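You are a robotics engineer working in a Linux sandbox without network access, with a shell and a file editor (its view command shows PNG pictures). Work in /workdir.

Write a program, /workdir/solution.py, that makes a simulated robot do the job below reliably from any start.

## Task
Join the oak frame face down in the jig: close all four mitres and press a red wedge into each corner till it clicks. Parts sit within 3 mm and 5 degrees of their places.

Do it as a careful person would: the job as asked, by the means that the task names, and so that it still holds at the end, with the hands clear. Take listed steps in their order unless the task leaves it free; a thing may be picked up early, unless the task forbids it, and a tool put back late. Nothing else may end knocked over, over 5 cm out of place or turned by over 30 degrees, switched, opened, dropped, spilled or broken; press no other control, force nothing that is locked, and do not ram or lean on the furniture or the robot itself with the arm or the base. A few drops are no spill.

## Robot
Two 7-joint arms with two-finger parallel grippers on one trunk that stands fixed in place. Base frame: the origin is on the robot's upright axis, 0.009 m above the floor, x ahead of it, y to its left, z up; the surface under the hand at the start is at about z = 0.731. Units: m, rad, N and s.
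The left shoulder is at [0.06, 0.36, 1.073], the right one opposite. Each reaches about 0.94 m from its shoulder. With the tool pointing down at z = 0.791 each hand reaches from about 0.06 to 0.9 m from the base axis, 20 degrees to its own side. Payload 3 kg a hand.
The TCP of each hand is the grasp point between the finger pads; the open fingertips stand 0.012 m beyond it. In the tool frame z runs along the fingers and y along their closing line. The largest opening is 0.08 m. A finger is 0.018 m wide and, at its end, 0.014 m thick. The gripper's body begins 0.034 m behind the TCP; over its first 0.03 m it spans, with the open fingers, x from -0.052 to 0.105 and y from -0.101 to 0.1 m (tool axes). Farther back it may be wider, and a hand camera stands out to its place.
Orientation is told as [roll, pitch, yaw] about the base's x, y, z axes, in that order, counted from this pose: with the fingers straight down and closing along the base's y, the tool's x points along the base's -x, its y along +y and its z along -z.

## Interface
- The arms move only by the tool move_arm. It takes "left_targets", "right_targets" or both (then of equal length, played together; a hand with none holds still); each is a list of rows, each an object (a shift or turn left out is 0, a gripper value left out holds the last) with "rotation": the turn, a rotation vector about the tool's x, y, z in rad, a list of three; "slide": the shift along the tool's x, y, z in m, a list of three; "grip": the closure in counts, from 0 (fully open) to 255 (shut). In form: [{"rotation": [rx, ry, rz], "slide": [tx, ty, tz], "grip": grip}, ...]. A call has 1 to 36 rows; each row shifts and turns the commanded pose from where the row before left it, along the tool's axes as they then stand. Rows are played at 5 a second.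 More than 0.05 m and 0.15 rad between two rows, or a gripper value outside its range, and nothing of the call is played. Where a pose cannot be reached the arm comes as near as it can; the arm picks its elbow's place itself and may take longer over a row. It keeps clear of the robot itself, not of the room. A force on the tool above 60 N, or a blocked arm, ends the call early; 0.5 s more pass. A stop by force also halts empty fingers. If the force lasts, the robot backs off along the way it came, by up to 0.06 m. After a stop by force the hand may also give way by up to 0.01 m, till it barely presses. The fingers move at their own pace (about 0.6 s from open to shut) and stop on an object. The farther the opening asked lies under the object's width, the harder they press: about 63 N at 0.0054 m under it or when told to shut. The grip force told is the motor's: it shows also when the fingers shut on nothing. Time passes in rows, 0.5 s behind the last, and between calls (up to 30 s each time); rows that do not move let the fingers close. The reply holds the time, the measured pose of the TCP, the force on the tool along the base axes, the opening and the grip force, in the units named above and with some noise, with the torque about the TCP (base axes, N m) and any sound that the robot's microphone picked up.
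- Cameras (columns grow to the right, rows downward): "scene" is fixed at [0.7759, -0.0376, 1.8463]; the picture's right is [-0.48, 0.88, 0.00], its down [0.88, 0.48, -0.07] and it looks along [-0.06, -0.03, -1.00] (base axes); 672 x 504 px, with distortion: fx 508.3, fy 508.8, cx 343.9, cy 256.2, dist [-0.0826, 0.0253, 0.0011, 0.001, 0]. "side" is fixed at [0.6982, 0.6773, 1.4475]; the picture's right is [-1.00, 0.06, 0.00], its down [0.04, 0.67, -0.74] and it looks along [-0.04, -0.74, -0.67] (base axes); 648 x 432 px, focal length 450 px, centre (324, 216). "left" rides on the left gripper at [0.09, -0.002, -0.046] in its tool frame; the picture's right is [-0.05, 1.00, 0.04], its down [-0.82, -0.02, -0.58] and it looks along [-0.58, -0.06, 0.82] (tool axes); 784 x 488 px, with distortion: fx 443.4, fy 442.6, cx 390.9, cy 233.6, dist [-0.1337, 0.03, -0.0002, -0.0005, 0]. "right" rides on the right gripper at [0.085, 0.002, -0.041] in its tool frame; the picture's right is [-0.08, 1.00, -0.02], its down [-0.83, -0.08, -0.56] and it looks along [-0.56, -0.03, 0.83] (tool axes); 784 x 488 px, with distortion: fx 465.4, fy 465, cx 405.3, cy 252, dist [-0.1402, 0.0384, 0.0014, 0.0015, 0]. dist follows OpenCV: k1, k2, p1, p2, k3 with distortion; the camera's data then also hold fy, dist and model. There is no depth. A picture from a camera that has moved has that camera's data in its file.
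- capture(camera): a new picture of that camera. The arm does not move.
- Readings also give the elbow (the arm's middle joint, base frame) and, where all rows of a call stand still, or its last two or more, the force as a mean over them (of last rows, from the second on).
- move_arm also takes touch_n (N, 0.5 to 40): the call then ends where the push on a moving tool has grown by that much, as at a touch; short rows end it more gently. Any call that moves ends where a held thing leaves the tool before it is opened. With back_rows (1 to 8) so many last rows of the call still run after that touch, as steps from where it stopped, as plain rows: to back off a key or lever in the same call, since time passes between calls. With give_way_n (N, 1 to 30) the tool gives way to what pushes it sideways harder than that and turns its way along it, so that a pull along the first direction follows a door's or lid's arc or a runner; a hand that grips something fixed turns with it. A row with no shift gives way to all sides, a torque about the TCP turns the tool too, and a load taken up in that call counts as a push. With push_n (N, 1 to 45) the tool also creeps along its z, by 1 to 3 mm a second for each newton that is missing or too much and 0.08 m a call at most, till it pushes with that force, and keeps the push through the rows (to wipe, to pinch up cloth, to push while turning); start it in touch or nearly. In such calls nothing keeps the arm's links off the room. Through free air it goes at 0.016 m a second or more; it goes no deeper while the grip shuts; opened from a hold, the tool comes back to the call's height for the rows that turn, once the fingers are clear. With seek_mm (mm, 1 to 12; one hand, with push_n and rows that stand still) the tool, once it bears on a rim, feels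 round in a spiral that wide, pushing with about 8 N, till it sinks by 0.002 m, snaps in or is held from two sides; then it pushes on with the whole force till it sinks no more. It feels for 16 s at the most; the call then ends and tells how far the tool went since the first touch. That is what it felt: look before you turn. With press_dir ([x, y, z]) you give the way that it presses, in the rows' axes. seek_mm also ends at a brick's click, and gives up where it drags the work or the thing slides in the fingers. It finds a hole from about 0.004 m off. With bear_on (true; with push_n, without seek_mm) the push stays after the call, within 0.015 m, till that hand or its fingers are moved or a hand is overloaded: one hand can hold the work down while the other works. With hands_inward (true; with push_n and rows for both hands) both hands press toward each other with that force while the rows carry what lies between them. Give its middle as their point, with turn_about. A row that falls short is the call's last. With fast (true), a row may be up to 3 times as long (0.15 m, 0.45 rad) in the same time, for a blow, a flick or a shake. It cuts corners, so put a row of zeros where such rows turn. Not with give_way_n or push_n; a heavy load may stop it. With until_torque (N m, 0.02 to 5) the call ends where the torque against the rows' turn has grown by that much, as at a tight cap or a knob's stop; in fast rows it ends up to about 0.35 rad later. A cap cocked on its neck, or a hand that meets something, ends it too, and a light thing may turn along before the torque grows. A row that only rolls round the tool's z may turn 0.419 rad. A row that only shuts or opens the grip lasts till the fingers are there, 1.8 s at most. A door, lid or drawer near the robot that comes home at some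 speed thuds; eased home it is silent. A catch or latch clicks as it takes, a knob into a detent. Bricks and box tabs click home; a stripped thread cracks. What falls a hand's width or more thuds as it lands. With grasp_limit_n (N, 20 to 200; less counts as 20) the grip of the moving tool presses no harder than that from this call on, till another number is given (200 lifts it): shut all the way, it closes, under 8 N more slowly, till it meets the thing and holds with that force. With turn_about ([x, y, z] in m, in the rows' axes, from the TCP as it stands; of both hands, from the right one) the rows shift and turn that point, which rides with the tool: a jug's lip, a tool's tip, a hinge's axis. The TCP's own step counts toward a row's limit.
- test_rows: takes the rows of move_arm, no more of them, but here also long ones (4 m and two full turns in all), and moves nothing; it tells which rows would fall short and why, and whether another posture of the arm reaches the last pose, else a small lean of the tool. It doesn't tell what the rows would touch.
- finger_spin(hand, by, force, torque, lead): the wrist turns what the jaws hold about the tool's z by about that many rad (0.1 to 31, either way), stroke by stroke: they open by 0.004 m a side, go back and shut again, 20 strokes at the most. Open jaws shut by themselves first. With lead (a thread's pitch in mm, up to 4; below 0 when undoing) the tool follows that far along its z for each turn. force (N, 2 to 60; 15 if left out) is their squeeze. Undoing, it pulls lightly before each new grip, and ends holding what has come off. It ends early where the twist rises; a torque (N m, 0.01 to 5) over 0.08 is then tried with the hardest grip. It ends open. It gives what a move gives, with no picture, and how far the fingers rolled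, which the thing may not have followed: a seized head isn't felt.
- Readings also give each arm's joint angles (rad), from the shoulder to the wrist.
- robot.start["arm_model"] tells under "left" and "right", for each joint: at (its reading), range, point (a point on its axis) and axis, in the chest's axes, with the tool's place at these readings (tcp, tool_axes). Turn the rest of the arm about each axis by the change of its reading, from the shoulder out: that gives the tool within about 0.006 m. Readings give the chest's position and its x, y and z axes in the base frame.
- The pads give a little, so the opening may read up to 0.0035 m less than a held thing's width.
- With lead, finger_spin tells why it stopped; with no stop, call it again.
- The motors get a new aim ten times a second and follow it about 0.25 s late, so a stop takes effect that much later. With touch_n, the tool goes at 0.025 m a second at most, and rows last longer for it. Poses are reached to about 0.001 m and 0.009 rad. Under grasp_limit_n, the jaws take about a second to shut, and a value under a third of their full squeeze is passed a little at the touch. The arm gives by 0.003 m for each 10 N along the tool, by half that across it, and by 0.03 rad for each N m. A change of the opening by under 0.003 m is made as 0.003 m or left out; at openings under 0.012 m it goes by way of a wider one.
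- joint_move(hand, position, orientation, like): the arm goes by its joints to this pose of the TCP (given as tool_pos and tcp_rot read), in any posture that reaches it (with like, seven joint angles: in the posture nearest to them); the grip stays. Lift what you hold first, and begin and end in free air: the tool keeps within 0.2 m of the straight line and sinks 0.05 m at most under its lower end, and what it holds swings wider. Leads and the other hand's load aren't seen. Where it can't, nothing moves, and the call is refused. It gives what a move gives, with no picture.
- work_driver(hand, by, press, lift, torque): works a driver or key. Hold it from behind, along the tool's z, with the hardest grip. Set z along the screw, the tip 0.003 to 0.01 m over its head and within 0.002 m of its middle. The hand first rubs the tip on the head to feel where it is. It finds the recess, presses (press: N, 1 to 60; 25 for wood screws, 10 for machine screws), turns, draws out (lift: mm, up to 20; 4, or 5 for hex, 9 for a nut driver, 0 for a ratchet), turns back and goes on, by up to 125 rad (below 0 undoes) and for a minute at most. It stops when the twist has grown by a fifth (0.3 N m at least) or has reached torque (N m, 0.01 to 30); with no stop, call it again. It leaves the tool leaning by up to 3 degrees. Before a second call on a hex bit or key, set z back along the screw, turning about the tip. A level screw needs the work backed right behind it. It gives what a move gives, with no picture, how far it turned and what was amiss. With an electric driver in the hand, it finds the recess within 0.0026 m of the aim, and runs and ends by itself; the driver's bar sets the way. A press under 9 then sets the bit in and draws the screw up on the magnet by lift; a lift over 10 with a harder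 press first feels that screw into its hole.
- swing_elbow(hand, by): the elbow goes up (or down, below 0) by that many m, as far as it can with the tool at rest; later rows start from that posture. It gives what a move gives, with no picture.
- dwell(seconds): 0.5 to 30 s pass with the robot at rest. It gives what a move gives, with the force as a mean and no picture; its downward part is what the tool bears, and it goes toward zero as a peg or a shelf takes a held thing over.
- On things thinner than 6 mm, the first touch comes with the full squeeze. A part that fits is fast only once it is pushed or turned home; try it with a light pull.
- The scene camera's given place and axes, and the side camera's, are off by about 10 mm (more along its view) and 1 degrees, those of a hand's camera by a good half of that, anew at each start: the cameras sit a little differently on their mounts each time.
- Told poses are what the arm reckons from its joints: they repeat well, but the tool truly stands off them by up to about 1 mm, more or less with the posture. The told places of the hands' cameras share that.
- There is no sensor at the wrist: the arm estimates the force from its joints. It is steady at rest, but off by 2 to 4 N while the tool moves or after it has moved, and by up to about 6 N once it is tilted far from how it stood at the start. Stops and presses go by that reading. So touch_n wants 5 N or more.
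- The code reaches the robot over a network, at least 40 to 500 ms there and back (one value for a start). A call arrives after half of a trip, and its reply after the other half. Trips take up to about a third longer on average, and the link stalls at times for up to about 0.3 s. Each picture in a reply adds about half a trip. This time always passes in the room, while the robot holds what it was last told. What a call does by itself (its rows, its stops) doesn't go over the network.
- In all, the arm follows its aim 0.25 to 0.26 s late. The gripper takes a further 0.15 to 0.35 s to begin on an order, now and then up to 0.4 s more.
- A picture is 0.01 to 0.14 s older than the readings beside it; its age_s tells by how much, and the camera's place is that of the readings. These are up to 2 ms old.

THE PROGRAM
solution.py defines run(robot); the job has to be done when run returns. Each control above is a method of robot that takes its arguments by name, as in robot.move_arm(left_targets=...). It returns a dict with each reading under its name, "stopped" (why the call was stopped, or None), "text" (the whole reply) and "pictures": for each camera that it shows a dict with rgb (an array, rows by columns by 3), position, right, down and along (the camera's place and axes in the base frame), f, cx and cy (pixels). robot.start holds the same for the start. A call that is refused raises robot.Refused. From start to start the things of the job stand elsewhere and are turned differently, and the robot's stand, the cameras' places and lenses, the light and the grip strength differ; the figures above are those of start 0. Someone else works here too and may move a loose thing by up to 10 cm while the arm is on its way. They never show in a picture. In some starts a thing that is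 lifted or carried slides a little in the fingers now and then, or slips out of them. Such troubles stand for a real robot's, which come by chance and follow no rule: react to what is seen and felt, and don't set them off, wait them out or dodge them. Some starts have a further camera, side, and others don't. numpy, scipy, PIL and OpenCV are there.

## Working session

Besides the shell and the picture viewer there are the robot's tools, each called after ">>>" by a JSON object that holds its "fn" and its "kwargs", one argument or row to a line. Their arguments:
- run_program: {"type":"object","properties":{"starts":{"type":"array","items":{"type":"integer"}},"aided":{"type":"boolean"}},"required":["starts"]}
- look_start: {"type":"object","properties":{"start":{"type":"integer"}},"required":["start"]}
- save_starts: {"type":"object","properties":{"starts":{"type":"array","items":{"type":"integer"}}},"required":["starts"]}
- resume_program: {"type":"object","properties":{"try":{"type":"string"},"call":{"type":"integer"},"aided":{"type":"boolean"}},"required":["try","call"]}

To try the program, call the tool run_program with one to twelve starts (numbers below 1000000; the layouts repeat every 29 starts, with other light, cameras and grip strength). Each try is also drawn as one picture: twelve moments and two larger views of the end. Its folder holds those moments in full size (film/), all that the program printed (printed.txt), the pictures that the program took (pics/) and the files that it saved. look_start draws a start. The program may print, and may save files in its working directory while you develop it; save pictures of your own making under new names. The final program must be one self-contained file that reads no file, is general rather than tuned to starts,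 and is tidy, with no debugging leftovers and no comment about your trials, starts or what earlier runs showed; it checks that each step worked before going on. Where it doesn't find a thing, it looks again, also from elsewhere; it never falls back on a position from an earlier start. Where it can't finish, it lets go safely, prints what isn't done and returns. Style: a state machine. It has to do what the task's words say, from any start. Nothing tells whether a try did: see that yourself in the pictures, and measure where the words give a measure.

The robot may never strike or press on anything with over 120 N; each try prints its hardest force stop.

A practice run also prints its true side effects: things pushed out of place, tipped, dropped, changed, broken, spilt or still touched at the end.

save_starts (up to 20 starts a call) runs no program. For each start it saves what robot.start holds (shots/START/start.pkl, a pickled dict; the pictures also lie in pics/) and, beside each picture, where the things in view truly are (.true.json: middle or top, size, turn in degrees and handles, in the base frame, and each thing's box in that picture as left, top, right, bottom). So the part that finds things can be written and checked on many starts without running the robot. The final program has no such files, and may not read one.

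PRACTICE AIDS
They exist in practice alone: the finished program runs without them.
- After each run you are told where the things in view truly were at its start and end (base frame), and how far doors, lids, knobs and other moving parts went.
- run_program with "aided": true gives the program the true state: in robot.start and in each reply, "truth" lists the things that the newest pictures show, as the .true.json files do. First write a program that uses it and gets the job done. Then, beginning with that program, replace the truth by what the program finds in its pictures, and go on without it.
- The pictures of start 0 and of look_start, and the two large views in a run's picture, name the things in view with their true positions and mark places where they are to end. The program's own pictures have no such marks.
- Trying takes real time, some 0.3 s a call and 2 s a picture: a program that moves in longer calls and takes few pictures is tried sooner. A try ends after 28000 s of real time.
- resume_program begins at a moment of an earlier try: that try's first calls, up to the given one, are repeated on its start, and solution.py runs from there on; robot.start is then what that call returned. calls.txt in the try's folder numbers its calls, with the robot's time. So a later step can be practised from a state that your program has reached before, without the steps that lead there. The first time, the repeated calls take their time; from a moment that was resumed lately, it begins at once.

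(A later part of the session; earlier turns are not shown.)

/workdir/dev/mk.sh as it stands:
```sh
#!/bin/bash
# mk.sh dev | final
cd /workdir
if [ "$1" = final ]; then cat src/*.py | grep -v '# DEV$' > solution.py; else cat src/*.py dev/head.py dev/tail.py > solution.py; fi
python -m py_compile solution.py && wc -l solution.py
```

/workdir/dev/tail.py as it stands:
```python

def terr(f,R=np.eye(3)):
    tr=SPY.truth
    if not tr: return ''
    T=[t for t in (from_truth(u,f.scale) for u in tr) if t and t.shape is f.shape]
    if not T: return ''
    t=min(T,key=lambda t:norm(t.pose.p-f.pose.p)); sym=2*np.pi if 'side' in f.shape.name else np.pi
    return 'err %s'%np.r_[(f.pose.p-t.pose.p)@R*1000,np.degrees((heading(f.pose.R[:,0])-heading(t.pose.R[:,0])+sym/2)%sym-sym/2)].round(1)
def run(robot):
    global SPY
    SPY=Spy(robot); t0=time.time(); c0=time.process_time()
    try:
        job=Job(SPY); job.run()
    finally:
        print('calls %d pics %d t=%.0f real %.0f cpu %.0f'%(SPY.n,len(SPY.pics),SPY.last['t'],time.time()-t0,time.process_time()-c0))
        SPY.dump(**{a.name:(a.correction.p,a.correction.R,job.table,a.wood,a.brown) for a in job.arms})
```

View /workdir/view/p.png

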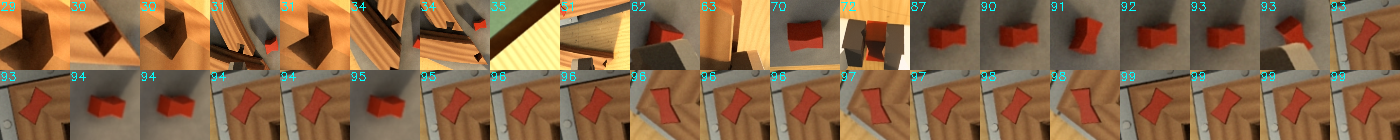

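View /workdir/runs/053_start3210/film.png

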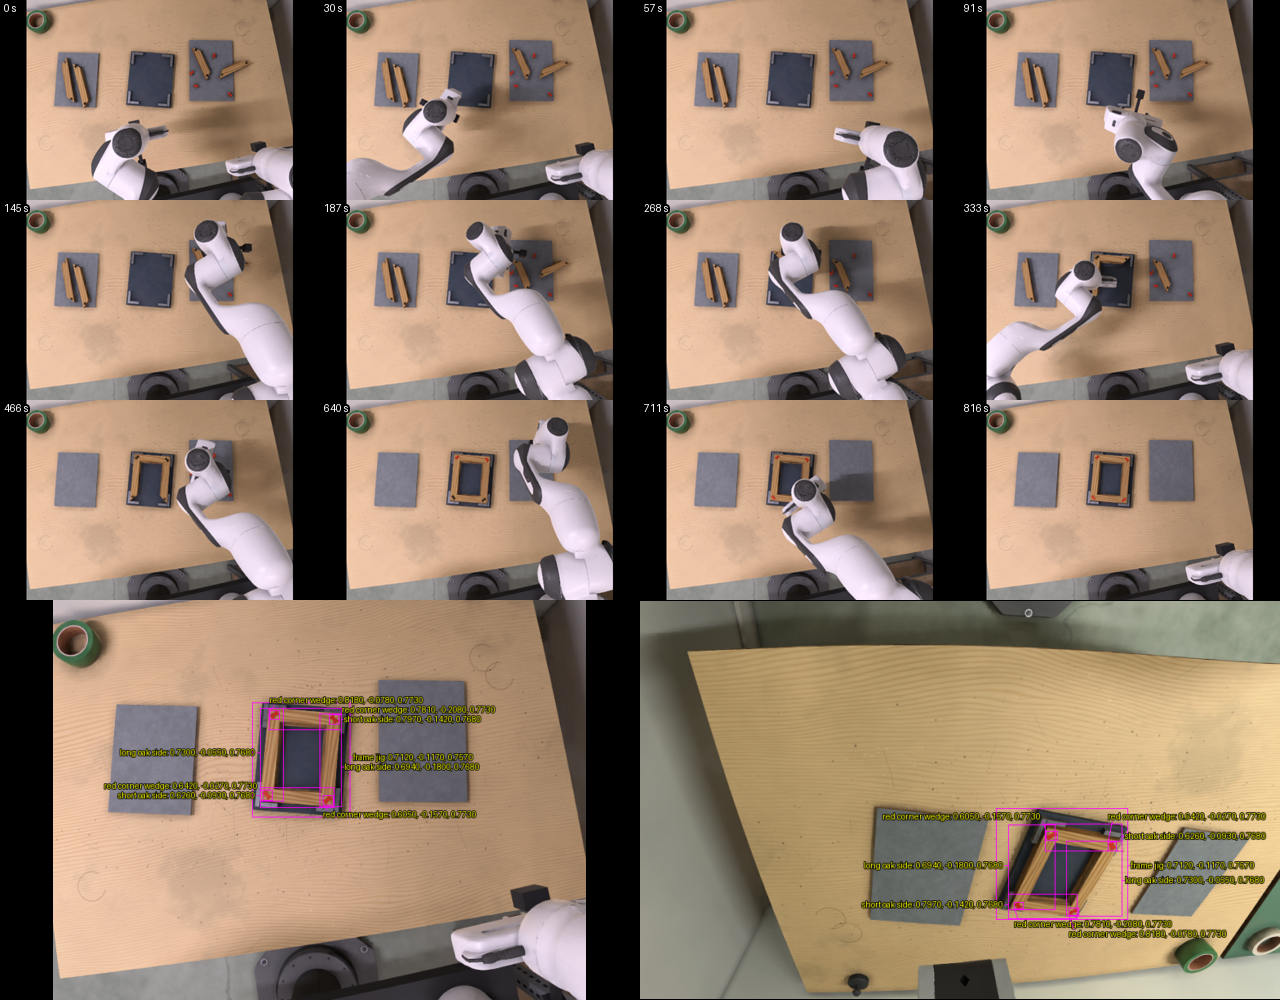

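```bash
cd /workdir && dev/mk.sh dev
```

```text
1964 solution.py
```

>>> {"fn": "run_program", "kwargs": {
  "starts": [3218,3210,3126],
  "aided": true
}}

```text
start 3218: the program ran to its end; ended at 820 s after 506 calls; force stops 0; side effects: none; picture: runs/054_start3218/film.png
truly, at the start (base frame, m): frame jig middle [0.774, -0.084, 0.757], turned -85.0 degrees; long oak side middle [0.877, -0.399, 0.764], turned -36.0 degrees; short oak side middle [0.807, -0.312, 0.764], turned -171.0 degrees; long oak side middle [0.814, 0.106, 0.763], turned -2.0 degrees; short oak side middle [0.842, 0.251, 0.764], turned -7.0 degrees; red corner wedge middle [0.697, -0.42, 0.76], turned -134.0 degrees; red corner wedge middle [0.748, -0.361, 0.76], turned 166.0 degrees; red corner wedge middle [0.759, -0.454, 0.76], turned -41.0 degrees; red corner wedge middle [0.677, -0.289, 0.76], turned 51.0 degrees; long side board middle [0.825, 0.214, 0.748], turned -106.0 degrees; short side board middle [0.786, -0.382, 0.749], turned -97.0 degrees
truly, at the end (base frame, m): frame jig middle [0.774, -0.084, 0.757], turned -85.0 degrees; long oak side middle [0.843, -0.078, 0.77], turned 95.0 degrees; short oak side middle [0.766, 0.01, 0.77], turned -175.0 degrees; long oak side middle [0.705, -0.09, 0.77], turned -85.0 degrees; short oak side middle [0.782, -0.179, 0.77], turned 5.0 degrees; red corner wedge middle [0.837, 0.019, 0.774], turned 95.0 degrees; red corner wedge middle [0.71, -0.188, 0.774], turned -85.0 degrees; red corner wedge middle [0.854, -0.176, 0.774], turned 5.0 degrees; red corner wedge middle [0.693, 0.007, 0.774], turned -175.0 degrees
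The frame is joined and all four wedges are home.
calls 506 pics 85 t=820 real 570 cpu 71

start 3210: the program ran to its end; ended at 802 s after 456 calls; force stops 0; side effects: none; picture: runs/054_start3210/film.png
truly, at the start (base frame, m): frame jig middle [0.711, -0.118, 0.757], turned -16.0 degrees; long oak side middle [0.781, 0.258, 0.764], turned 1.0 degrees; short oak side middle [0.738, -0.366, 0.764], turned -169.0 degrees; long oak side middle [0.748, 0.193, 0.764], turned -176.0 degrees; short oak side middle [0.686, -0.5, 0.764], turned -76.0 degrees; red corner wedge middle [0.702, -0.307, 0.759], turned -98.0 degrees; red corner wedge middle [0.639, -0.313, 0.759], turned -161.0 degrees; red corner wedge middle [0.76, -0.427, 0.759], turned -66.0 degrees; red corner wedge middle [0.569, -0.458, 0.759], turned -17.0 degrees
truly, at the end (base frame, m): frame jig middle [0.711, -0.118, 0.757], turned -16.0 degrees; long oak side middle [0.694, -0.18, 0.768], turned -16.0 degrees; short oak side middle [0.626, -0.093, 0.768], turned -106.0 degrees; long oak side middle [0.73, -0.055, 0.768], turned 164.0 degrees; short oak side middle [0.797, -0.142, 0.768], turned 74.0 degrees; red corner wedge middle [0.781, -0.208, 0.773], turned 164.0 degrees; red corner wedge middle [0.819, -0.078, 0.773], turned 74.0 degrees; red corner wedge middle [0.642, -0.027, 0.773], turned -16.0 degrees; red corner wedge middle [0.605, -0.157, 0.773], turned 74.0 degrees
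The frame is joined and all four wedges are home.
calls 456 pics 78 t=802 real 565 cpu 53

start 3126: the program ran to its end; ended at 795 s after 546 calls; force stops 0; side effects: none; picture: runs/054_start3126/film.png
truly, at the start (base frame, m): frame jig middle [0.644, -0.173, 0.744], turned -24.0 degrees; long oak side middle [0.783, 0.209, 0.75], turned -17.0 degrees; short oak side middle [0.715, 0.17, 0.75], turned 19.0 degrees; long oak side middle [0.699, -0.515, 0.75], turned -143.0 degrees; short oak side middle [0.741, 0.069, 0.75], turned -179.0 degrees; red corner wedge middle [0.616, 0.116, 0.746], turned -65.0 degrees; red corner wedge middle [0.555, 0.213, 0.746], turned -115.0 degrees; red corner wedge middle [0.544, 0.167, 0.746], turned -89.0 degrees; red corner wedge middle [0.636, 0.068, 0.746], turned 121.0 degrees; short side board middle [0.666, 0.153, 0.736], turned -111.0 degrees; long side board middle [0.665, -0.464, 0.736], turned -69.0 degrees
truly, at the end (base frame, m): frame jig middle [0.644, -0.173, 0.744], turned -24.0 degrees; long oak side middle [0.619, -0.231, 0.755], turned -24.0 degrees; short oak side middle [0.565, -0.139, 0.755], turned -114.0 degrees; long oak side middle [0.669, -0.116, 0.755], turned 156.0 degrees; short oak side middle [0.723, -0.208, 0.755], turned 66.0 degrees; red corner wedge middle [0.699, -0.269, 0.759], turned 156.0 degrees; red corner wedge middle [0.537, -0.197, 0.759], turned 66.0 degrees; red corner wedge middle [0.589, -0.078, 0.759], turned -24.0 degrees; red corner wedge middle [0.751, -0.149, 0.759], turned -114.0 degrees
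The frame is joined and all four wedges are home.
calls 546 pics 93 t=795 real 605 cpu 66
```

```bash
cd /workdir && dev/mk.sh final && for s in 3210 3218 3126; do echo $s; grep -E "^   press|!!" runs/054_start$s/log.txt | cut -c1-120; done
```

```text
1888 solution.py
3210
   press 15 [ 0.28 -0.39  1.07] [-4.64 -1.91 10.42] 0
   press 24 [ 0.28 -0.19  0.67] [-7.23 -4.09 19.02] 0
   press 31 [ 0.18 -0.29  0.47] [-2.69 -1.57 25.29] 0
   press 37 [ 0.18 -0.59  0.17] [-1.68 -0.39 32.25] 1
   press 15 [0.15 0.07 1.23] [-4.94 -1.45 13.61] 0
   press 24 [-0.15  0.17  0.43] [-2.59 -2.18 21.02] 1
   press 15 [0.3  0.2  1.12] [-4.97 -3.38 14.12] 0
   press 24 [0.2  0.2  0.82] [-3.13 -0.79 20.08] 0
   press 31 [0.2  0.1  0.42] [-5.13 -3.26 28.97] 1
   press 15 [ 0.23 -0.04  1.26] [-6.1  -0.81 11.82] 0
   press 24 [ 0.13 -0.04  0.46] [-3.26 -1.33 17.82] 1
3218
   press 15 [0.33 0.54 0.85] [-3.54 -2.28 10.93] 1
   press 15 [0.64 0.7  0.51] [-6.13 -0.34  9.68] 1
3126
   press 15 [-0.25  0.53  0.92] [-1.86 -0.93 13.1 ] 0
   press 24 [0.15 0.33 0.42] [-3.84 -2.74 24.57] 0
   press 31 [0.05 0.13 0.32] [-1.8  -0.91 30.17] 0
   press 37 [0.05 0.23 0.12] [-4.18 -1.84 37.45] 0
   press 42 [-0.05 -0.07  0.02] [-0.48  0.45 40.39] 0
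   press 47 [-0.05  0.03  0.02] [-3.67 -0.57 50.1 ] 0
   press 52 [-0.05  0.03  0.02] [-1.84 -0.59 51.77] 0
   press 15 [ 0.2  -0.14  0.82] [-1.93 -0.68 15.83] 0
   press 24 [ 0.2  -0.04  0.62] [-5.53 -2.   25.43] 0
   press 31 [0.1  0.06 0.52] [-2.49 -2.01 28.87] 0
   press 37 [ 0.1  -0.04  0.32] [-3.34 -1.31 37.21] 0
   press 42 [ 0.2  -0.24 -0.18] [-1.18 -1.17 39.36] 1
   press 15 [-0.33  0.2   0.79] [-4.71 -2.49 13.84] 0
   press 24 [-0.43  0.2   0.59] [-5.49 -1.98 21.2 ] 0
   press 31 [-0.53  0.2   0.29] [-4.16 -1.25 29.87] 0
   press 37 [-0.73  0.2   0.19] [-1.93 -1.56 34.63] 0
   press 42 [-0.93  0.2   0.09] [-2.59 -2.96 42.52] 0
   press 47 [-1.03  0.2  -0.21] [-2.8  -1.39 45.82] 1
   press 15 [0.72 0.37 0.67] [-6.75 -0.38 15.2 ] 0
   press 24 [0.62 0.37 0.57] [-2.34 -0.01 20.72] 0
   press 31 [0.82 0.07 0.17] [-6.14 -0.67 28.68] 0
   press 37 [ 0.52  0.07 -0.03] [-1.74 -0.36 33.97] 0
   press 42 [ 0.52  0.07 -0.33] [-4.35 -1.37 42.26] 1
   press 15 [0.69 0.31 0.65] [-3.83 -0.69 11.47] 0
   press 24 [0.69 0.31 0.15] [-3.93 -1.24 20.82] 0
   press 31 [0.59 0.31 0.05] [-4.24 -1.72 27.16] 0
   press 37 [ 0.69  0.41 -0.25] [-1.17 -0.61 33.26] 1
```

```bash
cd /workdir && python - <<'E'
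for r in ('053','054'):
    C=[l.split() for l in open(f'runs/{r}_start3210/calls.txt')]; t=0; s=''
    for c in C:
        d=float(c[1])-t; t=float(c[1])
        if int(c[0])>95: s+=('\nC%s '%c[0] if c[3]=='capture' else 'j ' if c[3][0]=='j' else '%.1f '%d)
    print(r,s)
E
tail -60 runs/054_start3210/log.txt | cut -c1-200
```

```text
053 1.1 
C97 j 1.1 
C100 j j 1.1 
C104 j 1.0 
C107 j j 1.0 
C111 j 1.1 
C114 j 1.1 
C117 j 1.1 
C120 j j j j j j 1.1 
C128 j j 1.1 
C132 j 1.1 
C135 j 1.1 
C138 j 1.1 
C141 j j j j j j j 1.9 1.1 
C151 1.5 3.1 1.9 1.5 j j 1.1 
C159 1.5 3.1 1.5 2.2 2.3 j j 1.1 
C168 j 1.1 
C171 j j j j j j 1.1 
C179 j 1.1 
C182 j j 1.9 1.0 
C187 1.5 3.3 1.9 1.5 j j 1.1 
C195 1.5 3.2 2.0 2.0 2.3 1.1 j j j 1.1 
C206 j 1.1 
C209 j j 1.4 1.1 
C214 1.5 3.1 1.7 1.5 j j j 1.1 
C223 1.5 3.5 1.5 1.5 2.3 1.0 j j j 1.0 
C234 j 1.1 
C237 j j j j j j j 1.1 
C246 j 1.0 
C249 j j 1.5 1.0 
C254 j j 1.1 
C258 j 1.1 
C261 j j j j 1.0 
C267 j j 1.1 
C271 j 1.1 
C274 j j 1.5 1.1 
C279 1.5 3.3 1.9 1.5 j j 1.0 
C287 1.4 3.5 1.9 1.5 2.2 1.1 j j j 1.1 
C298 j 1.0 
C301 j j 1.0 
C305 j 1.0 
C308 j j j j 1.8 1.1 
C315 1.6 3.1 1.7 1.5 j j 1.1 
C323 1.2 3.1 1.9 1.7 1.1 j j 1.5 3.8 1.5 2.3 3.5 1.5 1.1 j 1.1 
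C340 j 1.1 
C343 j j 2.7 1.1 
C348 1.5 3.1 1.9 1.4 j j 1.1 
C356 1.3 3.1 1.8 1.7 1.7 3.6 1.5 2.3 3.5 1.4 1.1 j 1.1 
C370 j 1.1 
C373 j j j 1.9 1.0 
C379 1.5 3.0 1.9 1.5 j j j 1.1 
C388 1.4 3.1 1.8 1.7 1.7 3.6 1.5 2.2 3.5 1.5 1.1 j 1.0 
C402 j 1.1 
C405 j j j 1.9 1.1 
C411 2.2 3.1 1.9 1.5 j j 1.2 
C419 2.0 3.1 1.9 1.6 1.7 3.6 1.5 2.3 3.4 1.5 1.5 3.5 2.3 1.7 1.9 j 1.5 3.6 2.5 2.0 2.1 j j 1.5 3.7 2.4 2.3 2.1 1.1 j j 1.5 3.6 2.3 2.2 2.3 2.1 2.1 2.4 1.1 j j 1.1 
C463 j 1.1 
C466 j j j 
054 1.1 
C97 j 1.1 
C100 j j 1.1 
C104 j 1.1 
C107 j j 1.8 
C111 j 1.1 
C114 j 1.8 
C117 j 1.0 
C120 j j j j j j 1.1 
C128 j j 1.1 
C132 j 1.1 
C135 j 1.2 
C138 j 1.1 
C141 j j j j j j j 1.9 1.1 
C151 1.6 3.1 1.7 1.5 j j 1.2 
C159 1.7 3.4 2.0 1.5 2.2 j j 1.1 
C168 j 1.1 
C171 j j j j j j 1.0 
C179 j 1.0 
C182 j j 1.9 1.1 
C187 1.5 3.1 1.9 1.4 j j 1.1 
C195 1.5 3.4 2.4 1.5 2.3 1.1 j j j 1.0 
C206 j 1.1 
C209 j j 1.4 1.1 
C214 2.3 3.3 1.9 1.5 j j j 1.1 
C223 1.5 3.5 1.9 1.5 2.3 1.1 j j j 1.1 
C234 j 1.1 
C237 j j j j j j j 1.1 
C246 j 1.2 
C249 j j 1.5 1.0 
C254 1.6 3.0 1.9 1.6 j j 1.1 
C262 1.4 3.5 1.5 1.4 2.5 1.1 j j j 1.0 
C273 j 1.1 
C276 j j 1.1 
C280 j 1.1 
C283 j j j j 1.9 1.0 
C290 1.5 3.1 1.9 1.4 j j 1.1 
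C298 1.5 3.1 4.0 1.9 1.7 1.1 j j 1.1 
C308 j 1.1 
C311 j j j j 1.7 4.0 1.4 2.3 3.7 1.6 1.2 j j 1.1 
C326 j 1.1 
C329 j j 2.6 1.1 
C334 1.5 3.1 1.8 1.5 j j 1.0 
C342 1.3 3.0 1.9 1.7 1.7 3.8 1.5 2.3 3.8 1.7 1.1 j 1.1 
C356 j 1.1 
C359 j j j 1.9 1.1 
C365 1.5 3.0 1.9 1.5 j j j 1.1 
C374 1.2 3.1 1.7 1.6 1.7 3.8 1.5 2.3 3.6 1.7 j 1.1 
C387 j 1.1 
C390 j j j 1.9 1.1 
C396 1.5 3.1 1.9 1.4 j j 1.0 
C404 1.4 3.0 1.9 1.7 1.7 3.7 1.5 2.2 3.7 1.7 1.0 j j 1.5 3.8 2.2 2.3 2.3 2.1 2.4 j j 1.5 3.6 2.3 2.0 2.1 j 1.5 3.7 2.3 2.1 2.1 2.0 j j 2.2 3.7 2.5 2.3 2.1 1.0 j j 1.1 
C450 j 1.1 
C453 j j j 
  #421 t=730.1 move r 7  p [824.6 -79.9 792.2] r [ -0.11  10.08 163.58] F [-6.41, -3.42, 17.53] E [ 364. -244. 1105.] gap 0.0 21N  
   press 24 [ 0.28 -0.19  0.67] [-7.23 -4.09 19.02] 0
  #422 t=732.4 move r 7  p [824.5 -80.  792. ] r [ -0.52  10.37 163.52] F [-1.87, -0.9, 23.8] E [ 364. -245. 1108.] gap 0.0 21N  
   press 31 [ 0.18 -0.29  0.47] [-2.69 -1.57 25.29] 0
  #423 t=734.5 move r 6  p [824.5 -80.3 791.7] r [ -0.4   10.6  163.58] F [-0.86, 0.28, 30.76] E [ 364. -245. 1108.] gap 0.0 21N  {'heard': 'snap'}
   press 37 [ 0.18 -0.59  0.17] [-1.68 -0.39 32.25] 1
  #424 t=736.9 move r 8  p [824.6 -79.5 820.7] r [  0.11  10.03 163.69] F [-0.4, 0.7, -3.1] E [ 361. -246. 1125.] gap 0.0 21N  
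== choose
== press_wedge
  #425 t=739.2 join r 0  p [ 714.  -118.2  820.7] r [  0.11   4.98 163.58] F [1.7, 0.2, -1.4] E [ 317. -261. 1249.] gap 0.0 21N  
  #426 t=741.0 join r 0  p [ 603.8 -156.3  819.6] r [  0.     0.11 163.58] F [0.3, 0.1, -1.5] E [ 268. -281. 1312.] gap 0.0 21N  
  #427 t=742.5 move r 3  p [ 603.9 -156.4  811.7] r [  0.     0.   163.58] F [0.79, 0.65, -1.11] E [ 272. -279. 1308.] gap 0.0 22N  
  #428 t=746.1 move r 18 {'touch_n': 8} p [ 604.1 -156.2  791.9] r [  0.     0.   163.58] F [-0.2, -0.7, 0.3] E [ 282. -276. 1297.] gap 0.0 21N stopped in row 14 (right hand): TOUCH 
  #429 t=748.4 move r 7  p [ 604.2 -156.4  791.4] r [ -0.11   0.11 163.58] F [-4.15, -0.8, 12.5] E [ 283. -277. 1297.] gap 0.0 21N  
   press 15 [0.15 0.07 1.23] [-4.94 -1.45 13.61] 0
  #430 t=750.4 move r 6  p [ 603.9 -156.3  790.6] r [  0.     0.17 163.58] F [-1.8, -1.53, 19.91] E [ 283. -276. 1296.] gap 0.0 21N  {'heard': 'snap'}
   press 24 [-0.15  0.17  0.43] [-2.59 -2.18 21.02] 1
  #431 t=752.5 move r 6  p [ 604.1 -156.7  819.8] r [  0.     0.   163.58] F [1.1, 0.3, -1.5] E [ 269. -283. 1312.] gap 0.0 21N  
== choose
== press_wedge
  #432 t=754.3 join r 0  p [641.8 -26.4 818.4] r [  0.11   0.   163.58] F [0.3, 0.5, -1.3] E [ 294. -229. 1260.] gap 0.0 21N  
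  #433 t=755.8 move r 3  p [641.6 -26.6 812.1] r [  0.     0.   163.58] F [-0.35, 0.48, -1.2] E [ 296. -228. 1257.] gap 0.0 21N  
  #434 t=759.5 move r 18 {'touch_n': 8} p [642.  -26.6 791.8] r [  0.     0.   163.58] F [0.5, 0.7, -0.4] E [ 302. -225. 1246.] gap 0.0 21N stopped in row 14 (right hand): TOUCH 
  #435 t=761.8 move r 7  p [642.  -26.5 791.4] r [  0.     0.11 163.58] F [-5.32, -2.9, 12.92] E [ 303. -225. 1245.] gap 0.0 21N  
   press 15 [0.3  0.2  1.12] [-4.97 -3.38 14.12] 0
  #436 t=763.9 move r 6  p [641.9 -26.5 791.1] r [ -0.29   0.29 163.64] F [-3.48, -0.31, 18.88] E [ 303. -226. 1245.] gap 0.0 21N  
   press 24 [0.2  0.2  0.82] [-3.13 -0.79 20.08] 0
  #437 t=766.0 move r 6  p [641.9 -26.6 790.7] r [ -0.11   0.23 163.58] F [-5.48, -2.78, 27.77] E [ 303. -226. 1245.] gap 0.0 21N  {'heard': 'snap'}
   press 31 [0.2  0.1  0.42] [-5.13 -3.26 28.97] 1
  #438 t=768.0 move r 6  p [641.7 -27.4 819.4] r [  0.     0.   163.58] F [0.7, -0.4, -2.0] E [ 294. -232. 1261.] gap 0.0 21N  
== choose
== press_wedge
  #439 t=770.1 join r 0  p [ 710.3 -115.6  819.6] r [  0.     0.   163.58] F [0.7, 0.5, -2.2] E [ 321. -260. 1243.] gap 0.0 20N  
  #440 t=771.6 join r 0  p [ 779.9 -206.5  818.8] r [  0.    -0.11 163.58] F [1.1, 0.8, -0.1] E [ 352. -297. 1205.] gap 0.0 22N  
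  #441 t=773.8 move r 3  p [ 780.  -207.9  811.9] r [  0.     0.   163.58] F [0.67, -0.01, -0.6] E [ 353. -297. 1202.] gap 0.0 21N  
  #442 t=777.5 move r 18 {'touch_n': 8} p [ 780.4 -207.8  791.7] r [  0.11   0.   163.58] F [-0.9, 0.9, -1.8] E [ 358. -297. 1189.] gap 0.0 21N stopped in row 14 (right hand): TOUCH 
  #443 t=780.0 move r 8  p [ 780.4 -207.6  791.3] r [  0.     0.17 163.52] F [-5.43, -0.82, 11.22] E [ 359. -297. 1189.] gap 0.0 21N  
   press 15 [ 0.23 -0.04  1.26] [-6.1  -0.81 11.82] 0
  #444 t=782.3 move r 7  p [ 780.3 -207.6  790.5] r [ -0.11   0.29 163.52] F [-2.59, -1.34, 17.22] E [ 359. -297. 1189.] gap 0.0 21N  {'heard': 'snap'}
   press 24 [ 0.13 -0.04  0.46] [-3.26 -1.33 17.82] 1
  #445 t=784.4 move r 6  p [ 780.2 -208.1  819.1] r [  0.11   0.   163.52] F [1.2, 0.3, -0.9] E [ 352. -299. 1205.] gap 0.0 21N  
== choose
== check_frame
  #446 t=785.4 move r 1  p [ 780.  -207.7  824.6] r [  0.11   0.   163.58] F [0.1, 0.8, -2.7] E [ 351. -300. 1208.] gap 0.0 21N  
  #447 t=787.6 join r 0  p [ 710.  -130.2  910.2] r [  6.07  12.89 138.71] F [1.5, 0.3, -1.5] E [ 290. -267. 1285.] gap 0.0 21N  
  #448 t=789.7 join r 0  p [640.7 -53.  995.4] r [ -0.17  28.71 112.53] F [0.0, 2.1, -2.4] E [ 236. -236. 1319.] gap 0.0 21N  
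  #449 t=790.8 move r 1  p [640.8 -53.  995.2] r [  0.    28.71 112.59] F [0.02, 2.0, -2.32] E [ 236. -236. 1318.] gap 0.0 21N  
  #450 capture right -> pic 76
  #451 t=793.6 join r 0  p [769.8 -70.1 986.7] r [  0.    28.59 112.59] F [-0.5, 0.0, -2.8] E [ 317. -216. 1214.] gap 0.0 22N  
  #452 t=794.7 move r 1  p [769.8 -70.1 986.8] r [ -0.11  28.71 112.59] F [-0.3, -0.66, -2.13] E [ 316. -216. 1215.] gap 0.0 21N  
  #453 capture right -> pic 77
   jig jig p=[ 711.73 -116.87  757.16] rpy=[ -0.05  -0.03 163.9 ] s=0.9652 sup=0.78 err [ 0.7  1.1 -0.8 -0.1]
   seat long side p=[-0.19 -0.16  0.06] rpy=[-0.   -0.    0.01] s=0.9652 sup=0.65 0.26127144250946727 0.022554715549282234
   seat long side p=[0.24 0.07 0.02] rpy=[-0.   -0.   -0.08] s=0.9652 sup=0.57 0.31319444055241036 0.02281669299279243
   seat short side p=[-0.19  0.12 -0.19] rpy=[-0.    0.    0.04] s=0.9652 sup=0.64 0.31577092409959956 0.012714152024287162
   seat short side p=[0.16 0.1  0.03] rpy=[-0.   -0.   -0.06] s=0.9652 sup=0.56 0.2352693631842637 -0.0015799878507346543
== leave
  #454 t=798.2 join r 0  p [ 632.9 -167.4 1059. ] r [-11.97  15.07  73.28] F [1.3, 1.5, -2.0] E [ 187. -303. 1368.] gap 0.0 22N  
  #455 t=800.4 join r 0  p [ 497.  -263.4 1131.3] r [-9.11  2.41 37.41] F [0.2, 0.8, -0.3] E [  23. -351. 1397.] gap 0.0 21N  
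  #456 t=802.2 join r 0  p [ 360.3 -360.3 1202.5] r [ 0.   -0.17 -0.23] F [1.2, 0.4, -1.4] E [-116. -360. 1348.] gap 0.0 21N  
```

```bash
cd /workdir && cp solution.py bak/solution_055.py && cp -r src bak/src_055 && grep -c "DEV\|log(\"" solution.py; diff bak/solution_049.py solution.py
```

```text
0
220c220,222
<     return np.log((colour[..., 0] + 8) / (colour[..., 1:].max(-1) + 8))
---
>     """How far red outweighs green and blue, less a share of the yellow that makes it the orange of oak."""
>     red, green, blue = np.moveaxis(np.log(colour + 8), -1, 0)
>     return red - np.maximum(green, blue) - 0.25 * np.maximum(green - blue, 0)
653c655,656
< FAINT_RED, CLEAR_RED = 0.55, 0.8  # oak in deep shade may pass for the first
---
> FAINT_RED, CLEAR_RED = 0.47, 0.7  # oak in deep shade may pass for the first
> DIM, VIVID = 28, 40  # by how many levels red leads on a wedge's shaded face, and on its top; an empty pocket is darker
818c821
< def red_blobs(view, height, least=FAINT_RED):
---
> def red_blobs(view, height, least=FAINT_RED, least_lead=DIM):
829c832,833
<         if peak > least and 70 < area < 1100 and view.shows(outline[:, 0]).all():
---
>         lead = np.median(view.rgb[patch, 0] - view.rgb[patch, 1:].max(1))
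>         if peak > least and lead > least_lead and 70 < area < 1100 and view.shows(outline[:, 0]).all():
842c846
<                for view in views for blob in red_blobs(view, halves[0, 2], least))
---
>                for view in views for blob in red_blobs(view, halves[0, 2], least, VIVID))
1477c1481
<         for blob in red_blobs(view, self.table + 0.015, least=0.7 - 0.06 * self.searches):
---
>         for blob in red_blobs(view, self.table + 0.015, least=0.62 - 0.05 * self.searches):
```

>>> {"fn": "run_program", "kwargs": {
  "starts": [3220,3221,3222,3223,3224,3225,3226,3227,3228,3229]
}}

```text
start 3220: the program ran to its end; ended at 745 s after 483 calls; force stops 0; side effects: none; picture: runs/055_start3220/film.png
truly, at the start (base frame, m): frame jig middle [0.707, -0.121, 0.756], turned 89.0 degrees; long oak side middle [0.723, 0.27, 0.763], turned -18.0 degrees; short oak side middle [0.765, -0.406, 0.763], turned 162.0 degrees; long oak side middle [0.733, 0.161, 0.763], turned 163.0 degrees; short oak side middle [0.728, -0.465, 0.763], turned -35.0 degrees; red corner wedge middle [0.642, -0.322, 0.759], turned -39.0 degrees; red corner wedge middle [0.622, -0.352, 0.759], turned -89.0 degrees; red corner wedge middle [0.636, -0.504, 0.759], turned -18.0 degrees; red corner wedge middle [0.631, -0.406, 0.759], turned -39.0 degrees; long side board middle [0.743, 0.19, 0.748], turned -97.0 degrees; short side board middle [0.692, -0.426, 0.748], turned -110.0 degrees
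truly, at the end (base frame, m): frame jig middle [0.707, -0.12, 0.756], turned 89.0 degrees; long oak side middle [0.641, -0.119, 0.768], turned -91.0 degrees; short oak side middle [0.705, -0.211, 0.768], turned -1.0 degrees; long oak side middle [0.773, -0.121, 0.768], turned 89.0 degrees; short oak side middle [0.708, -0.029, 0.768], turned 179.0 degrees; red corner wedge middle [0.639, -0.025, 0.772], turned -1.0 degrees; red corner wedge middle [0.774, -0.215, 0.772], turned -1.0 degrees; red corner wedge middle [0.777, -0.028, 0.772], turned -91.0 degrees; red corner wedge middle [0.636, -0.213, 0.772], turned 89.0 degrees
pick: the fingers missed the wedge
The frame is joined and all four wedges are home.

start 3221: the program ran to its end; ended at 618 s after 446 calls; force stops 1, the hardest at 60 N; side effects: none; picture: runs/055_start3221/film.png
truly, at the start (base frame, m): frame jig middle [0.669, -0.207, 0.746], turned 175.0 degrees; long oak side middle [0.693, -0.48, 0.752], turned -176.0 degrees; short oak side middle [0.651, 0.151, 0.753], turned 6.0 degrees; long oak side middle [0.676, 0.002, 0.753], turned 166.0 degrees; short oak side middle [0.681, -0.55, 0.752], turned -31.0 degrees; red corner wedge middle [0.593, -0.406, 0.748], turned 35.0 degrees; red corner wedge middle [0.561, -0.583, 0.748], turned -73.0 degrees; red corner wedge middle [0.652, -0.609, 0.748], turned -131.0 degrees; red corner wedge middle [0.535, -0.437, 0.748], turned -11.0 degrees; long side board middle [0.683, 0.05, 0.737], turned -96.0 degrees; short side board middle [0.628, -0.507, 0.737], turned -97.0 degrees
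truly, at the end (base frame, m): frame jig middle [0.669, -0.207, 0.746], turned 175.0 degrees; long oak side middle [0.676, -0.137, 0.758], turned 175.0 degrees; short oak side middle [0.573, -0.198, 0.759], turned -95.0 degrees; long oak side middle [0.663, -0.277, 0.758], turned -5.0 degrees; short oak side middle [0.765, -0.216, 0.759], turned 85.0 degrees; red corner wedge middle [0.577, -0.125, 0.763], turned 174.0 degrees; red corner wedge middle [0.775, -0.143, 0.763], turned -95.0 degrees; red corner wedge middle [0.761, -0.289, 0.763], turned 175.0 degrees; red corner wedge middle [0.563, -0.271, 0.763], turned 85.0 degrees
The frame is joined and all four wedges are home.

start 3222: the program ran to its end; ended at 1077 s after 758 calls; force stops 0; side effects: none; picture: runs/055_start3222/film.png
truly, at the start (base frame, m): frame jig middle [0.684, 0.013, 0.754], turned 81.0 degrees; long oak side middle [0.748, 0.318, 0.76], turned 172.0 degrees; short oak side middle [0.817, -0.243, 0.76], turned 0.0 degrees; long oak side middle [0.743, 0.262, 0.76], turned -16.0 degrees; short oak side middle [0.851, -0.322, 0.76], turned 173.0 degrees; red corner wedge middle [0.713, -0.372, 0.755], turned -138.0 degrees; red corner wedge middle [0.686, -0.269, 0.755], turned 140.0 degrees; red corner wedge middle [0.664, -0.168, 0.747], turned 119.0 degrees; red corner wedge middle [0.809, -0.388, 0.747], turned 3.0 degrees; short side board middle [0.786, -0.27, 0.744], turned -79.0 degrees; long side board middle [0.748, 0.301, 0.744], turned -88.0 degrees
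truly, at the end (base frame, m): frame jig middle [0.684, 0.013, 0.754], turned 81.0 degrees; long oak side middle [0.756, 0.002, 0.767], turned 81.0 degrees; short oak side middle [0.669, -0.086, 0.767], turned -9.0 degrees; long oak side middle [0.612, 0.024, 0.767], turned -98.0 degrees; short oak side middle [0.699, 0.112, 0.767], turned 172.0 degrees; red corner wedge middle [0.624, 0.126, 0.772], turned -9.0 degrees; red corner wedge middle [0.744, -0.1, 0.772], turned -9.0 degrees; red corner wedge middle [0.594, -0.077, 0.772], turned 81.0 degrees; red corner wedge middle [0.775, 0.104, 0.772], turned 81.0 degrees
feel_wedge: a wedge does not click and seems to be upside down
The frame is joined and all four wedges are home.

start 3223: the program ran to its end; ended at 624 s after 435 calls; force stops 0; side effects: none; picture: runs/055_start3223/film.png
truly, at the start (base frame, m): frame jig middle [0.611, -0.04, 0.761], turned -4.0 degrees; long oak side middle [0.515, 0.294, 0.769], turned 1.0 degrees; short oak side middle [0.698, -0.287, 0.769], turned -171.0 degrees; long oak side middle [0.557, 0.203, 0.769], turned 29.0 degrees; short oak side middle [0.753, -0.391, 0.769], turned 6.0 degrees; red corner wedge middle [0.555, -0.223, 0.765], turned 153.0 degrees; red corner wedge middle [0.707, -0.234, 0.765], turned -64.0 degrees; red corner wedge middle [0.56, -0.354, 0.765], turned -142.0 degrees; red corner wedge middle [0.541, -0.444, 0.765], turned -137.0 degrees; short side board middle [0.658, -0.342, 0.754], turned -92.0 degrees; long side board middle [0.555, 0.277, 0.754], turned -98.0 degrees
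truly, at the end (base frame, m): frame jig middle [0.611, -0.04, 0.761], turned -4.0 degrees; long oak side middle [0.607, -0.103, 0.772], turned -3.0 degrees; short oak side middle [0.697, -0.045, 0.772], turned 87.0 degrees; long oak side middle [0.614, 0.023, 0.772], turned 176.0 degrees; short oak side middle [0.524, -0.035, 0.772], turned -93.0 degrees; red corner wedge middle [0.696, -0.111, 0.777], turned 176.0 degrees; red corner wedge middle [0.704, 0.02, 0.777], turned -93.0 degrees; red corner wedge middle [0.525, 0.032, 0.777], turned 176.0 degrees; red corner wedge middle [0.518, -0.1, 0.777], turned -94.0 degrees
The frame is joined and all four wedges are home.

start 3224: the program ran to its end; ended at 910 s after 591 calls; force stops 0; side effects: none; picture: runs/055_start3224/film.png
truly, at the start (base frame, m): frame jig middle [0.614, -0.002, 0.745], turned -83.0 degrees; long oak side middle [0.633, -0.28, 0.753], turned -171.0 degrees; short oak side middle [0.653, 0.298, 0.753], turned -166.0 degrees; long oak side middle [0.678, 0.222, 0.753], turned 4.0 degrees; short oak side middle [0.76, -0.411, 0.75], turned -43.0 degrees; red corner wedge middle [0.577, 0.359, 0.749], turned -107.0 degrees; red corner wedge middle [0.717, 0.375, 0.749], turned -166.0 degrees; red corner wedge middle [0.587, 0.239, 0.749], turned -28.0 degrees; red corner wedge middle [0.623, 0.351, 0.749], turned 134.0 degrees; short side board middle [0.643, 0.273, 0.738], turned -87.0 degrees; long side board middle [0.685, -0.291, 0.738], turned -58.0 degrees
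truly, at the end (base frame, m): frame jig middle [0.614, -0.002, 0.745], turned -83.0 degrees; long oak side middle [0.679, 0.005, 0.757], turned 97.0 degrees; short oak side middle [0.604, 0.087, 0.757], turned -173.0 degrees; long oak side middle [0.549, -0.01, 0.757], turned -83.0 degrees; short oak side middle [0.624, -0.092, 0.757], turned 7.0 degrees; red corner wedge middle [0.557, -0.102, 0.762], turned 97.0 degrees; red corner wedge middle [0.536, 0.082, 0.762], turned -175.0 degrees; red corner wedge middle [0.692, -0.087, 0.762], turned -173.0 degrees; red corner wedge middle [0.671, 0.097, 0.762], turned -83.0 degrees
pick: the long side is not where it was
start_wedge: stopped (left hand): the held thing left the tool; the commanded pose is now the measured one
start_wedge: stopped (left hand): the held thing left the tool; the commanded pose is now the measured one
start_wedge: stopped (left hand): the held thing left the tool; the commanded pose is now the measured one
The frame is joined and all four wedges are home.

start 3225: the program ran to its end; ended at 1237 s after 836 calls; force stops 0; side effects: none; picture: runs/055_start3225/film.png
truly, at the start (base frame, m): frame jig middle [0.587, -0.147, 0.756], turned 76.0 degrees; long oak side middle [0.738, 0.171, 0.764], turned 158.0 degrees; short oak side middle [0.647, 0.067, 0.764], turned 175.0 degrees; long oak side middle [0.586, -0.345, 0.764], turned -6.0 degrees; short oak side middle [0.708, 0.121, 0.764], turned -13.0 degrees; red corner wedge middle [0.692, -0.004, 0.759], turned -132.0 degrees; red corner wedge middle [0.62, 0.205, 0.759], turned -31.0 degrees; red corner wedge middle [0.548, 0.057, 0.759], turned 75.0 degrees; red corner wedge middle [0.537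, -0.55, 0.753], turned -9.0 degrees; short side board middle [0.684, 0.101, 0.748], turned 72.0 degrees; long side board middle [0.606, -0.442, 0.748], turned 88.0 degrees
truly, at the end (base frame, m): frame jig middle [0.587, -0.148, 0.756], turned 76.0 degrees; long oak side middle [0.522, -0.131, 0.768], turned -104.0 degrees; short oak side middle [0.609, -0.059, 0.768], turned 166.0 degrees; long oak side middle [0.651, -0.164, 0.768], turned 76.0 degrees; short oak side middle [0.565, -0.236, 0.768], turned -14.0 degrees; red corner wedge middle [0.677, -0.073, 0.772], turned -104.0 degrees; red corner wedge middle [0.497, -0.222, 0.772], turned -104.0 degrees; red corner wedge middle [0.631, -0.256, 0.772], turned 167.0 degrees; red corner wedge middle [0.542, -0.039, 0.772], turned 166.0 degrees
feel_wedge: a wedge does not click and seems to be upside down
The frame is joined and all four wedges are home.

start 3226: the program ran to its end; ended at 850 s after 523 calls; force stops 0; side effects: none; picture: runs/055_start3226/film.png
truly, at the start (base frame, m): frame jig middle [0.722, -0.003, 0.763], turned -15.0 degrees; long oak side middle [0.555, 0.337, 0.77], turned -179.0 degrees; short oak side middle [0.821, -0.238, 0.77], turned -164.0 degrees; long oak side middle [0.673, 0.231, 0.77], turned -157.0 degrees; short oak side middle [0.873, -0.308, 0.77], turned -168.0 degrees; red corner wedge middle [0.733, -0.392, 0.765], turned -138.0 degrees; red corner wedge middle [0.686, -0.268, 0.765], turned -161.0 degrees; red corner wedge middle [0.721, -0.33, 0.765], turned 12.0 degrees; red corner wedge middle [0.837, -0.366, 0.765], turned -101.0 degrees
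truly, at the end (base frame, m): frame jig middle [0.723, -0.002, 0.763], turned -15.0 degrees; long oak side middle [0.706, -0.068, 0.775], turned -15.0 degrees; short oak side middle [0.813, -0.026, 0.775], turned 75.0 degrees; long oak side middle [0.741, 0.063, 0.775], turned 165.0 degrees; short oak side middle [0.633, 0.021, 0.775], turned -105.0 degrees; red corner wedge middle [0.798, -0.095, 0.779], turned -15.0 degrees; red corner wedge middle [0.834, 0.041, 0.779], turned 75.0 degrees; red corner wedge middle [0.648, 0.09, 0.779], turned 165.0 degrees; red corner wedge middle [0.612, -0.047, 0.779], turned -105.0 degrees
The frame is joined and all four wedges are home.

start 3227: the program ran to its end; ended at 931 s after 539 calls; force stops 0; side effects: none; picture: runs/055_start3227/film.png
truly, at the start (base frame, m): frame jig middle [0.755, -0.104, 0.758], turned -82.0 degrees; long oak side middle [0.776, -0.406, 0.765], turned -158.0 degrees; short oak side middle [0.745, 0.154, 0.765], turned 12.0 degrees; long oak side middle [0.743, 0.083, 0.765], turned 10.0 degrees; short oak side middle [0.724, 0.221, 0.765], turned 31.0 degrees; red corner wedge middle [0.837, -0.258, 0.752], turned -76.0 degrees; red corner wedge middle [0.849, 0.208, 0.761], turned -139.0 degrees; red corner wedge middle [0.831, -0.478, 0.756], turned 60.0 degrees; red corner wedge middle [0.772, 0.284, 0.761], turned -155.0 degrees; short side board middle [0.764, 0.196, 0.75], turned 111.0 degrees; long side board middle [0.796, -0.369, 0.75], turned 84.0 degrees
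truly, at the end (base frame, m): frame jig middle [0.755, -0.104, 0.758], turned -82.0 degrees; long oak side middle [0.69, -0.112, 0.77], turned -82.0 degrees; short oak side middle [0.767, -0.193, 0.77], turned 8.0 degrees; long oak side middle [0.82, -0.095, 0.77], turned 98.0 degrees; short oak side middle [0.743, -0.014, 0.77], turned -172.0 degrees; red corner wedge middle [0.836, -0.187, 0.775], turned -173.0 degrees; red corner wedge middle [0.675, -0.02, 0.775], turned -172.0 degrees; red corner wedge middle [0.7, -0.205, 0.775], turned 97.0 degrees; red corner wedge middle [0.811, -0.002, 0.775], turned -82.0 degrees
The frame is joined and all four wedges are home.

start 3228: the program ran to its end; ended at 695 s after 504 calls; force stops 0; side effects: none; picture: runs/055_start3228/film.png
truly, at the start (base frame, m): frame jig middle [0.656, -0.056, 0.747], turned -96.0 degrees; long oak side middle [0.627, 0.321, 0.754], turned 13.0 degrees; short oak side middle [0.776, -0.326, 0.754], turned 177.0 degrees; long oak side middle [0.664, 0.232, 0.754], turned -159.0 degrees; short oak side middle [0.757, -0.418, 0.754], turned 161.0 degrees; red corner wedge middle [0.686, -0.248, 0.75], turned -61.0 degrees; red corner wedge middle [0.656, -0.381, 0.75], turned -147.0 degrees; red corner wedge middle [0.767, -0.466, 0.75], turned -160.0 degrees; red corner wedge middle [0.724, -0.457, 0.75], turned 179.0 degrees; long side board middle [0.634, 0.262, 0.738], turned -70.0 degrees; short side board middle [0.729, -0.363, 0.738], turned -96.0 degrees
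truly, at the end (base frame, m): frame jig middle [0.656, -0.056, 0.747], turned -96.0 degrees; long oak side middle [0.725, -0.062, 0.76], turned 84.0 degrees; short oak side middle [0.665, 0.04, 0.76], turned 174.0 degrees; long oak side middle [0.587, -0.049, 0.76], turned -96.0 degrees; short oak side middle [0.647, -0.151, 0.76], turned -6.0 degrees; red corner wedge middle [0.593, 0.05, 0.764], turned 174.0 degrees; red corner wedge middle [0.719, -0.161, 0.764], turned -6.0 degrees; red corner wedge middle [0.574, -0.146, 0.764], turned -96.0 degrees; red corner wedge middle [0.738, 0.036, 0.764], turned 84.0 degrees
lay_side: stopped in row 3 (right hand): the held thing left the tool; the commanded pose is now the measured one
pick: the fingers missed the wedge
The frame is joined and all four wedges are home.

start 3229: the program ran to its end; ended at 752 s after 439 calls; force stops 0; side effects: none; picture: runs/055_start3229/film.png
truly, at the start (base frame, m): frame jig middle [0.665, -0.105, 0.757], turned -92.0 degrees; long oak side middle [0.747, 0.252, 0.764], turned 141.0 degrees; short oak side middle [0.694, -0.336, 0.764], turned 4.0 degrees; long oak side middle [0.617, 0.113, 0.764], turned -164.0 degrees; short oak side middle [0.739, -0.445, 0.764], turned 4.0 degrees; red corner wedge middle [0.599, -0.266, 0.75], turned -161.0 degrees; red corner wedge middle [0.766, -0.288, 0.759], turned -82.0 degrees; red corner wedge middle [0.711, -0.51, 0.759], turned 119.0 degrees; red corner wedge middle [0.602, -0.413, 0.759], turned -68.0 degrees; short side board middle [0.68, -0.399, 0.748], turned -85.0 degrees; long side board middle [0.637, 0.169, 0.748], turned -95.0 degrees
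truly, at the end (base frame, m): frame jig middle [0.665, -0.105, 0.757], turned -92.0 degrees; long oak side middle [0.594, -0.102, 0.77], turned -92.0 degrees; short oak side middle [0.668, -0.007, 0.77], turned 178.0 degrees; long oak side middle [0.736, -0.107, 0.77], turned 88.0 degrees; short oak side middle [0.662, -0.202, 0.77], turned -2.0 degrees; red corner wedge middle [0.588, -0.203, 0.774], turned 88.0 degrees; red corner wedge middle [0.594, -0.002, 0.774], turned 178.0 degrees; red corner wedge middle [0.736, -0.207, 0.774], turned 178.0 degrees; red corner wedge middle [0.742, -0.007, 0.774], turned -92.0 degrees
The frame is joined and all four wedges are home.
```

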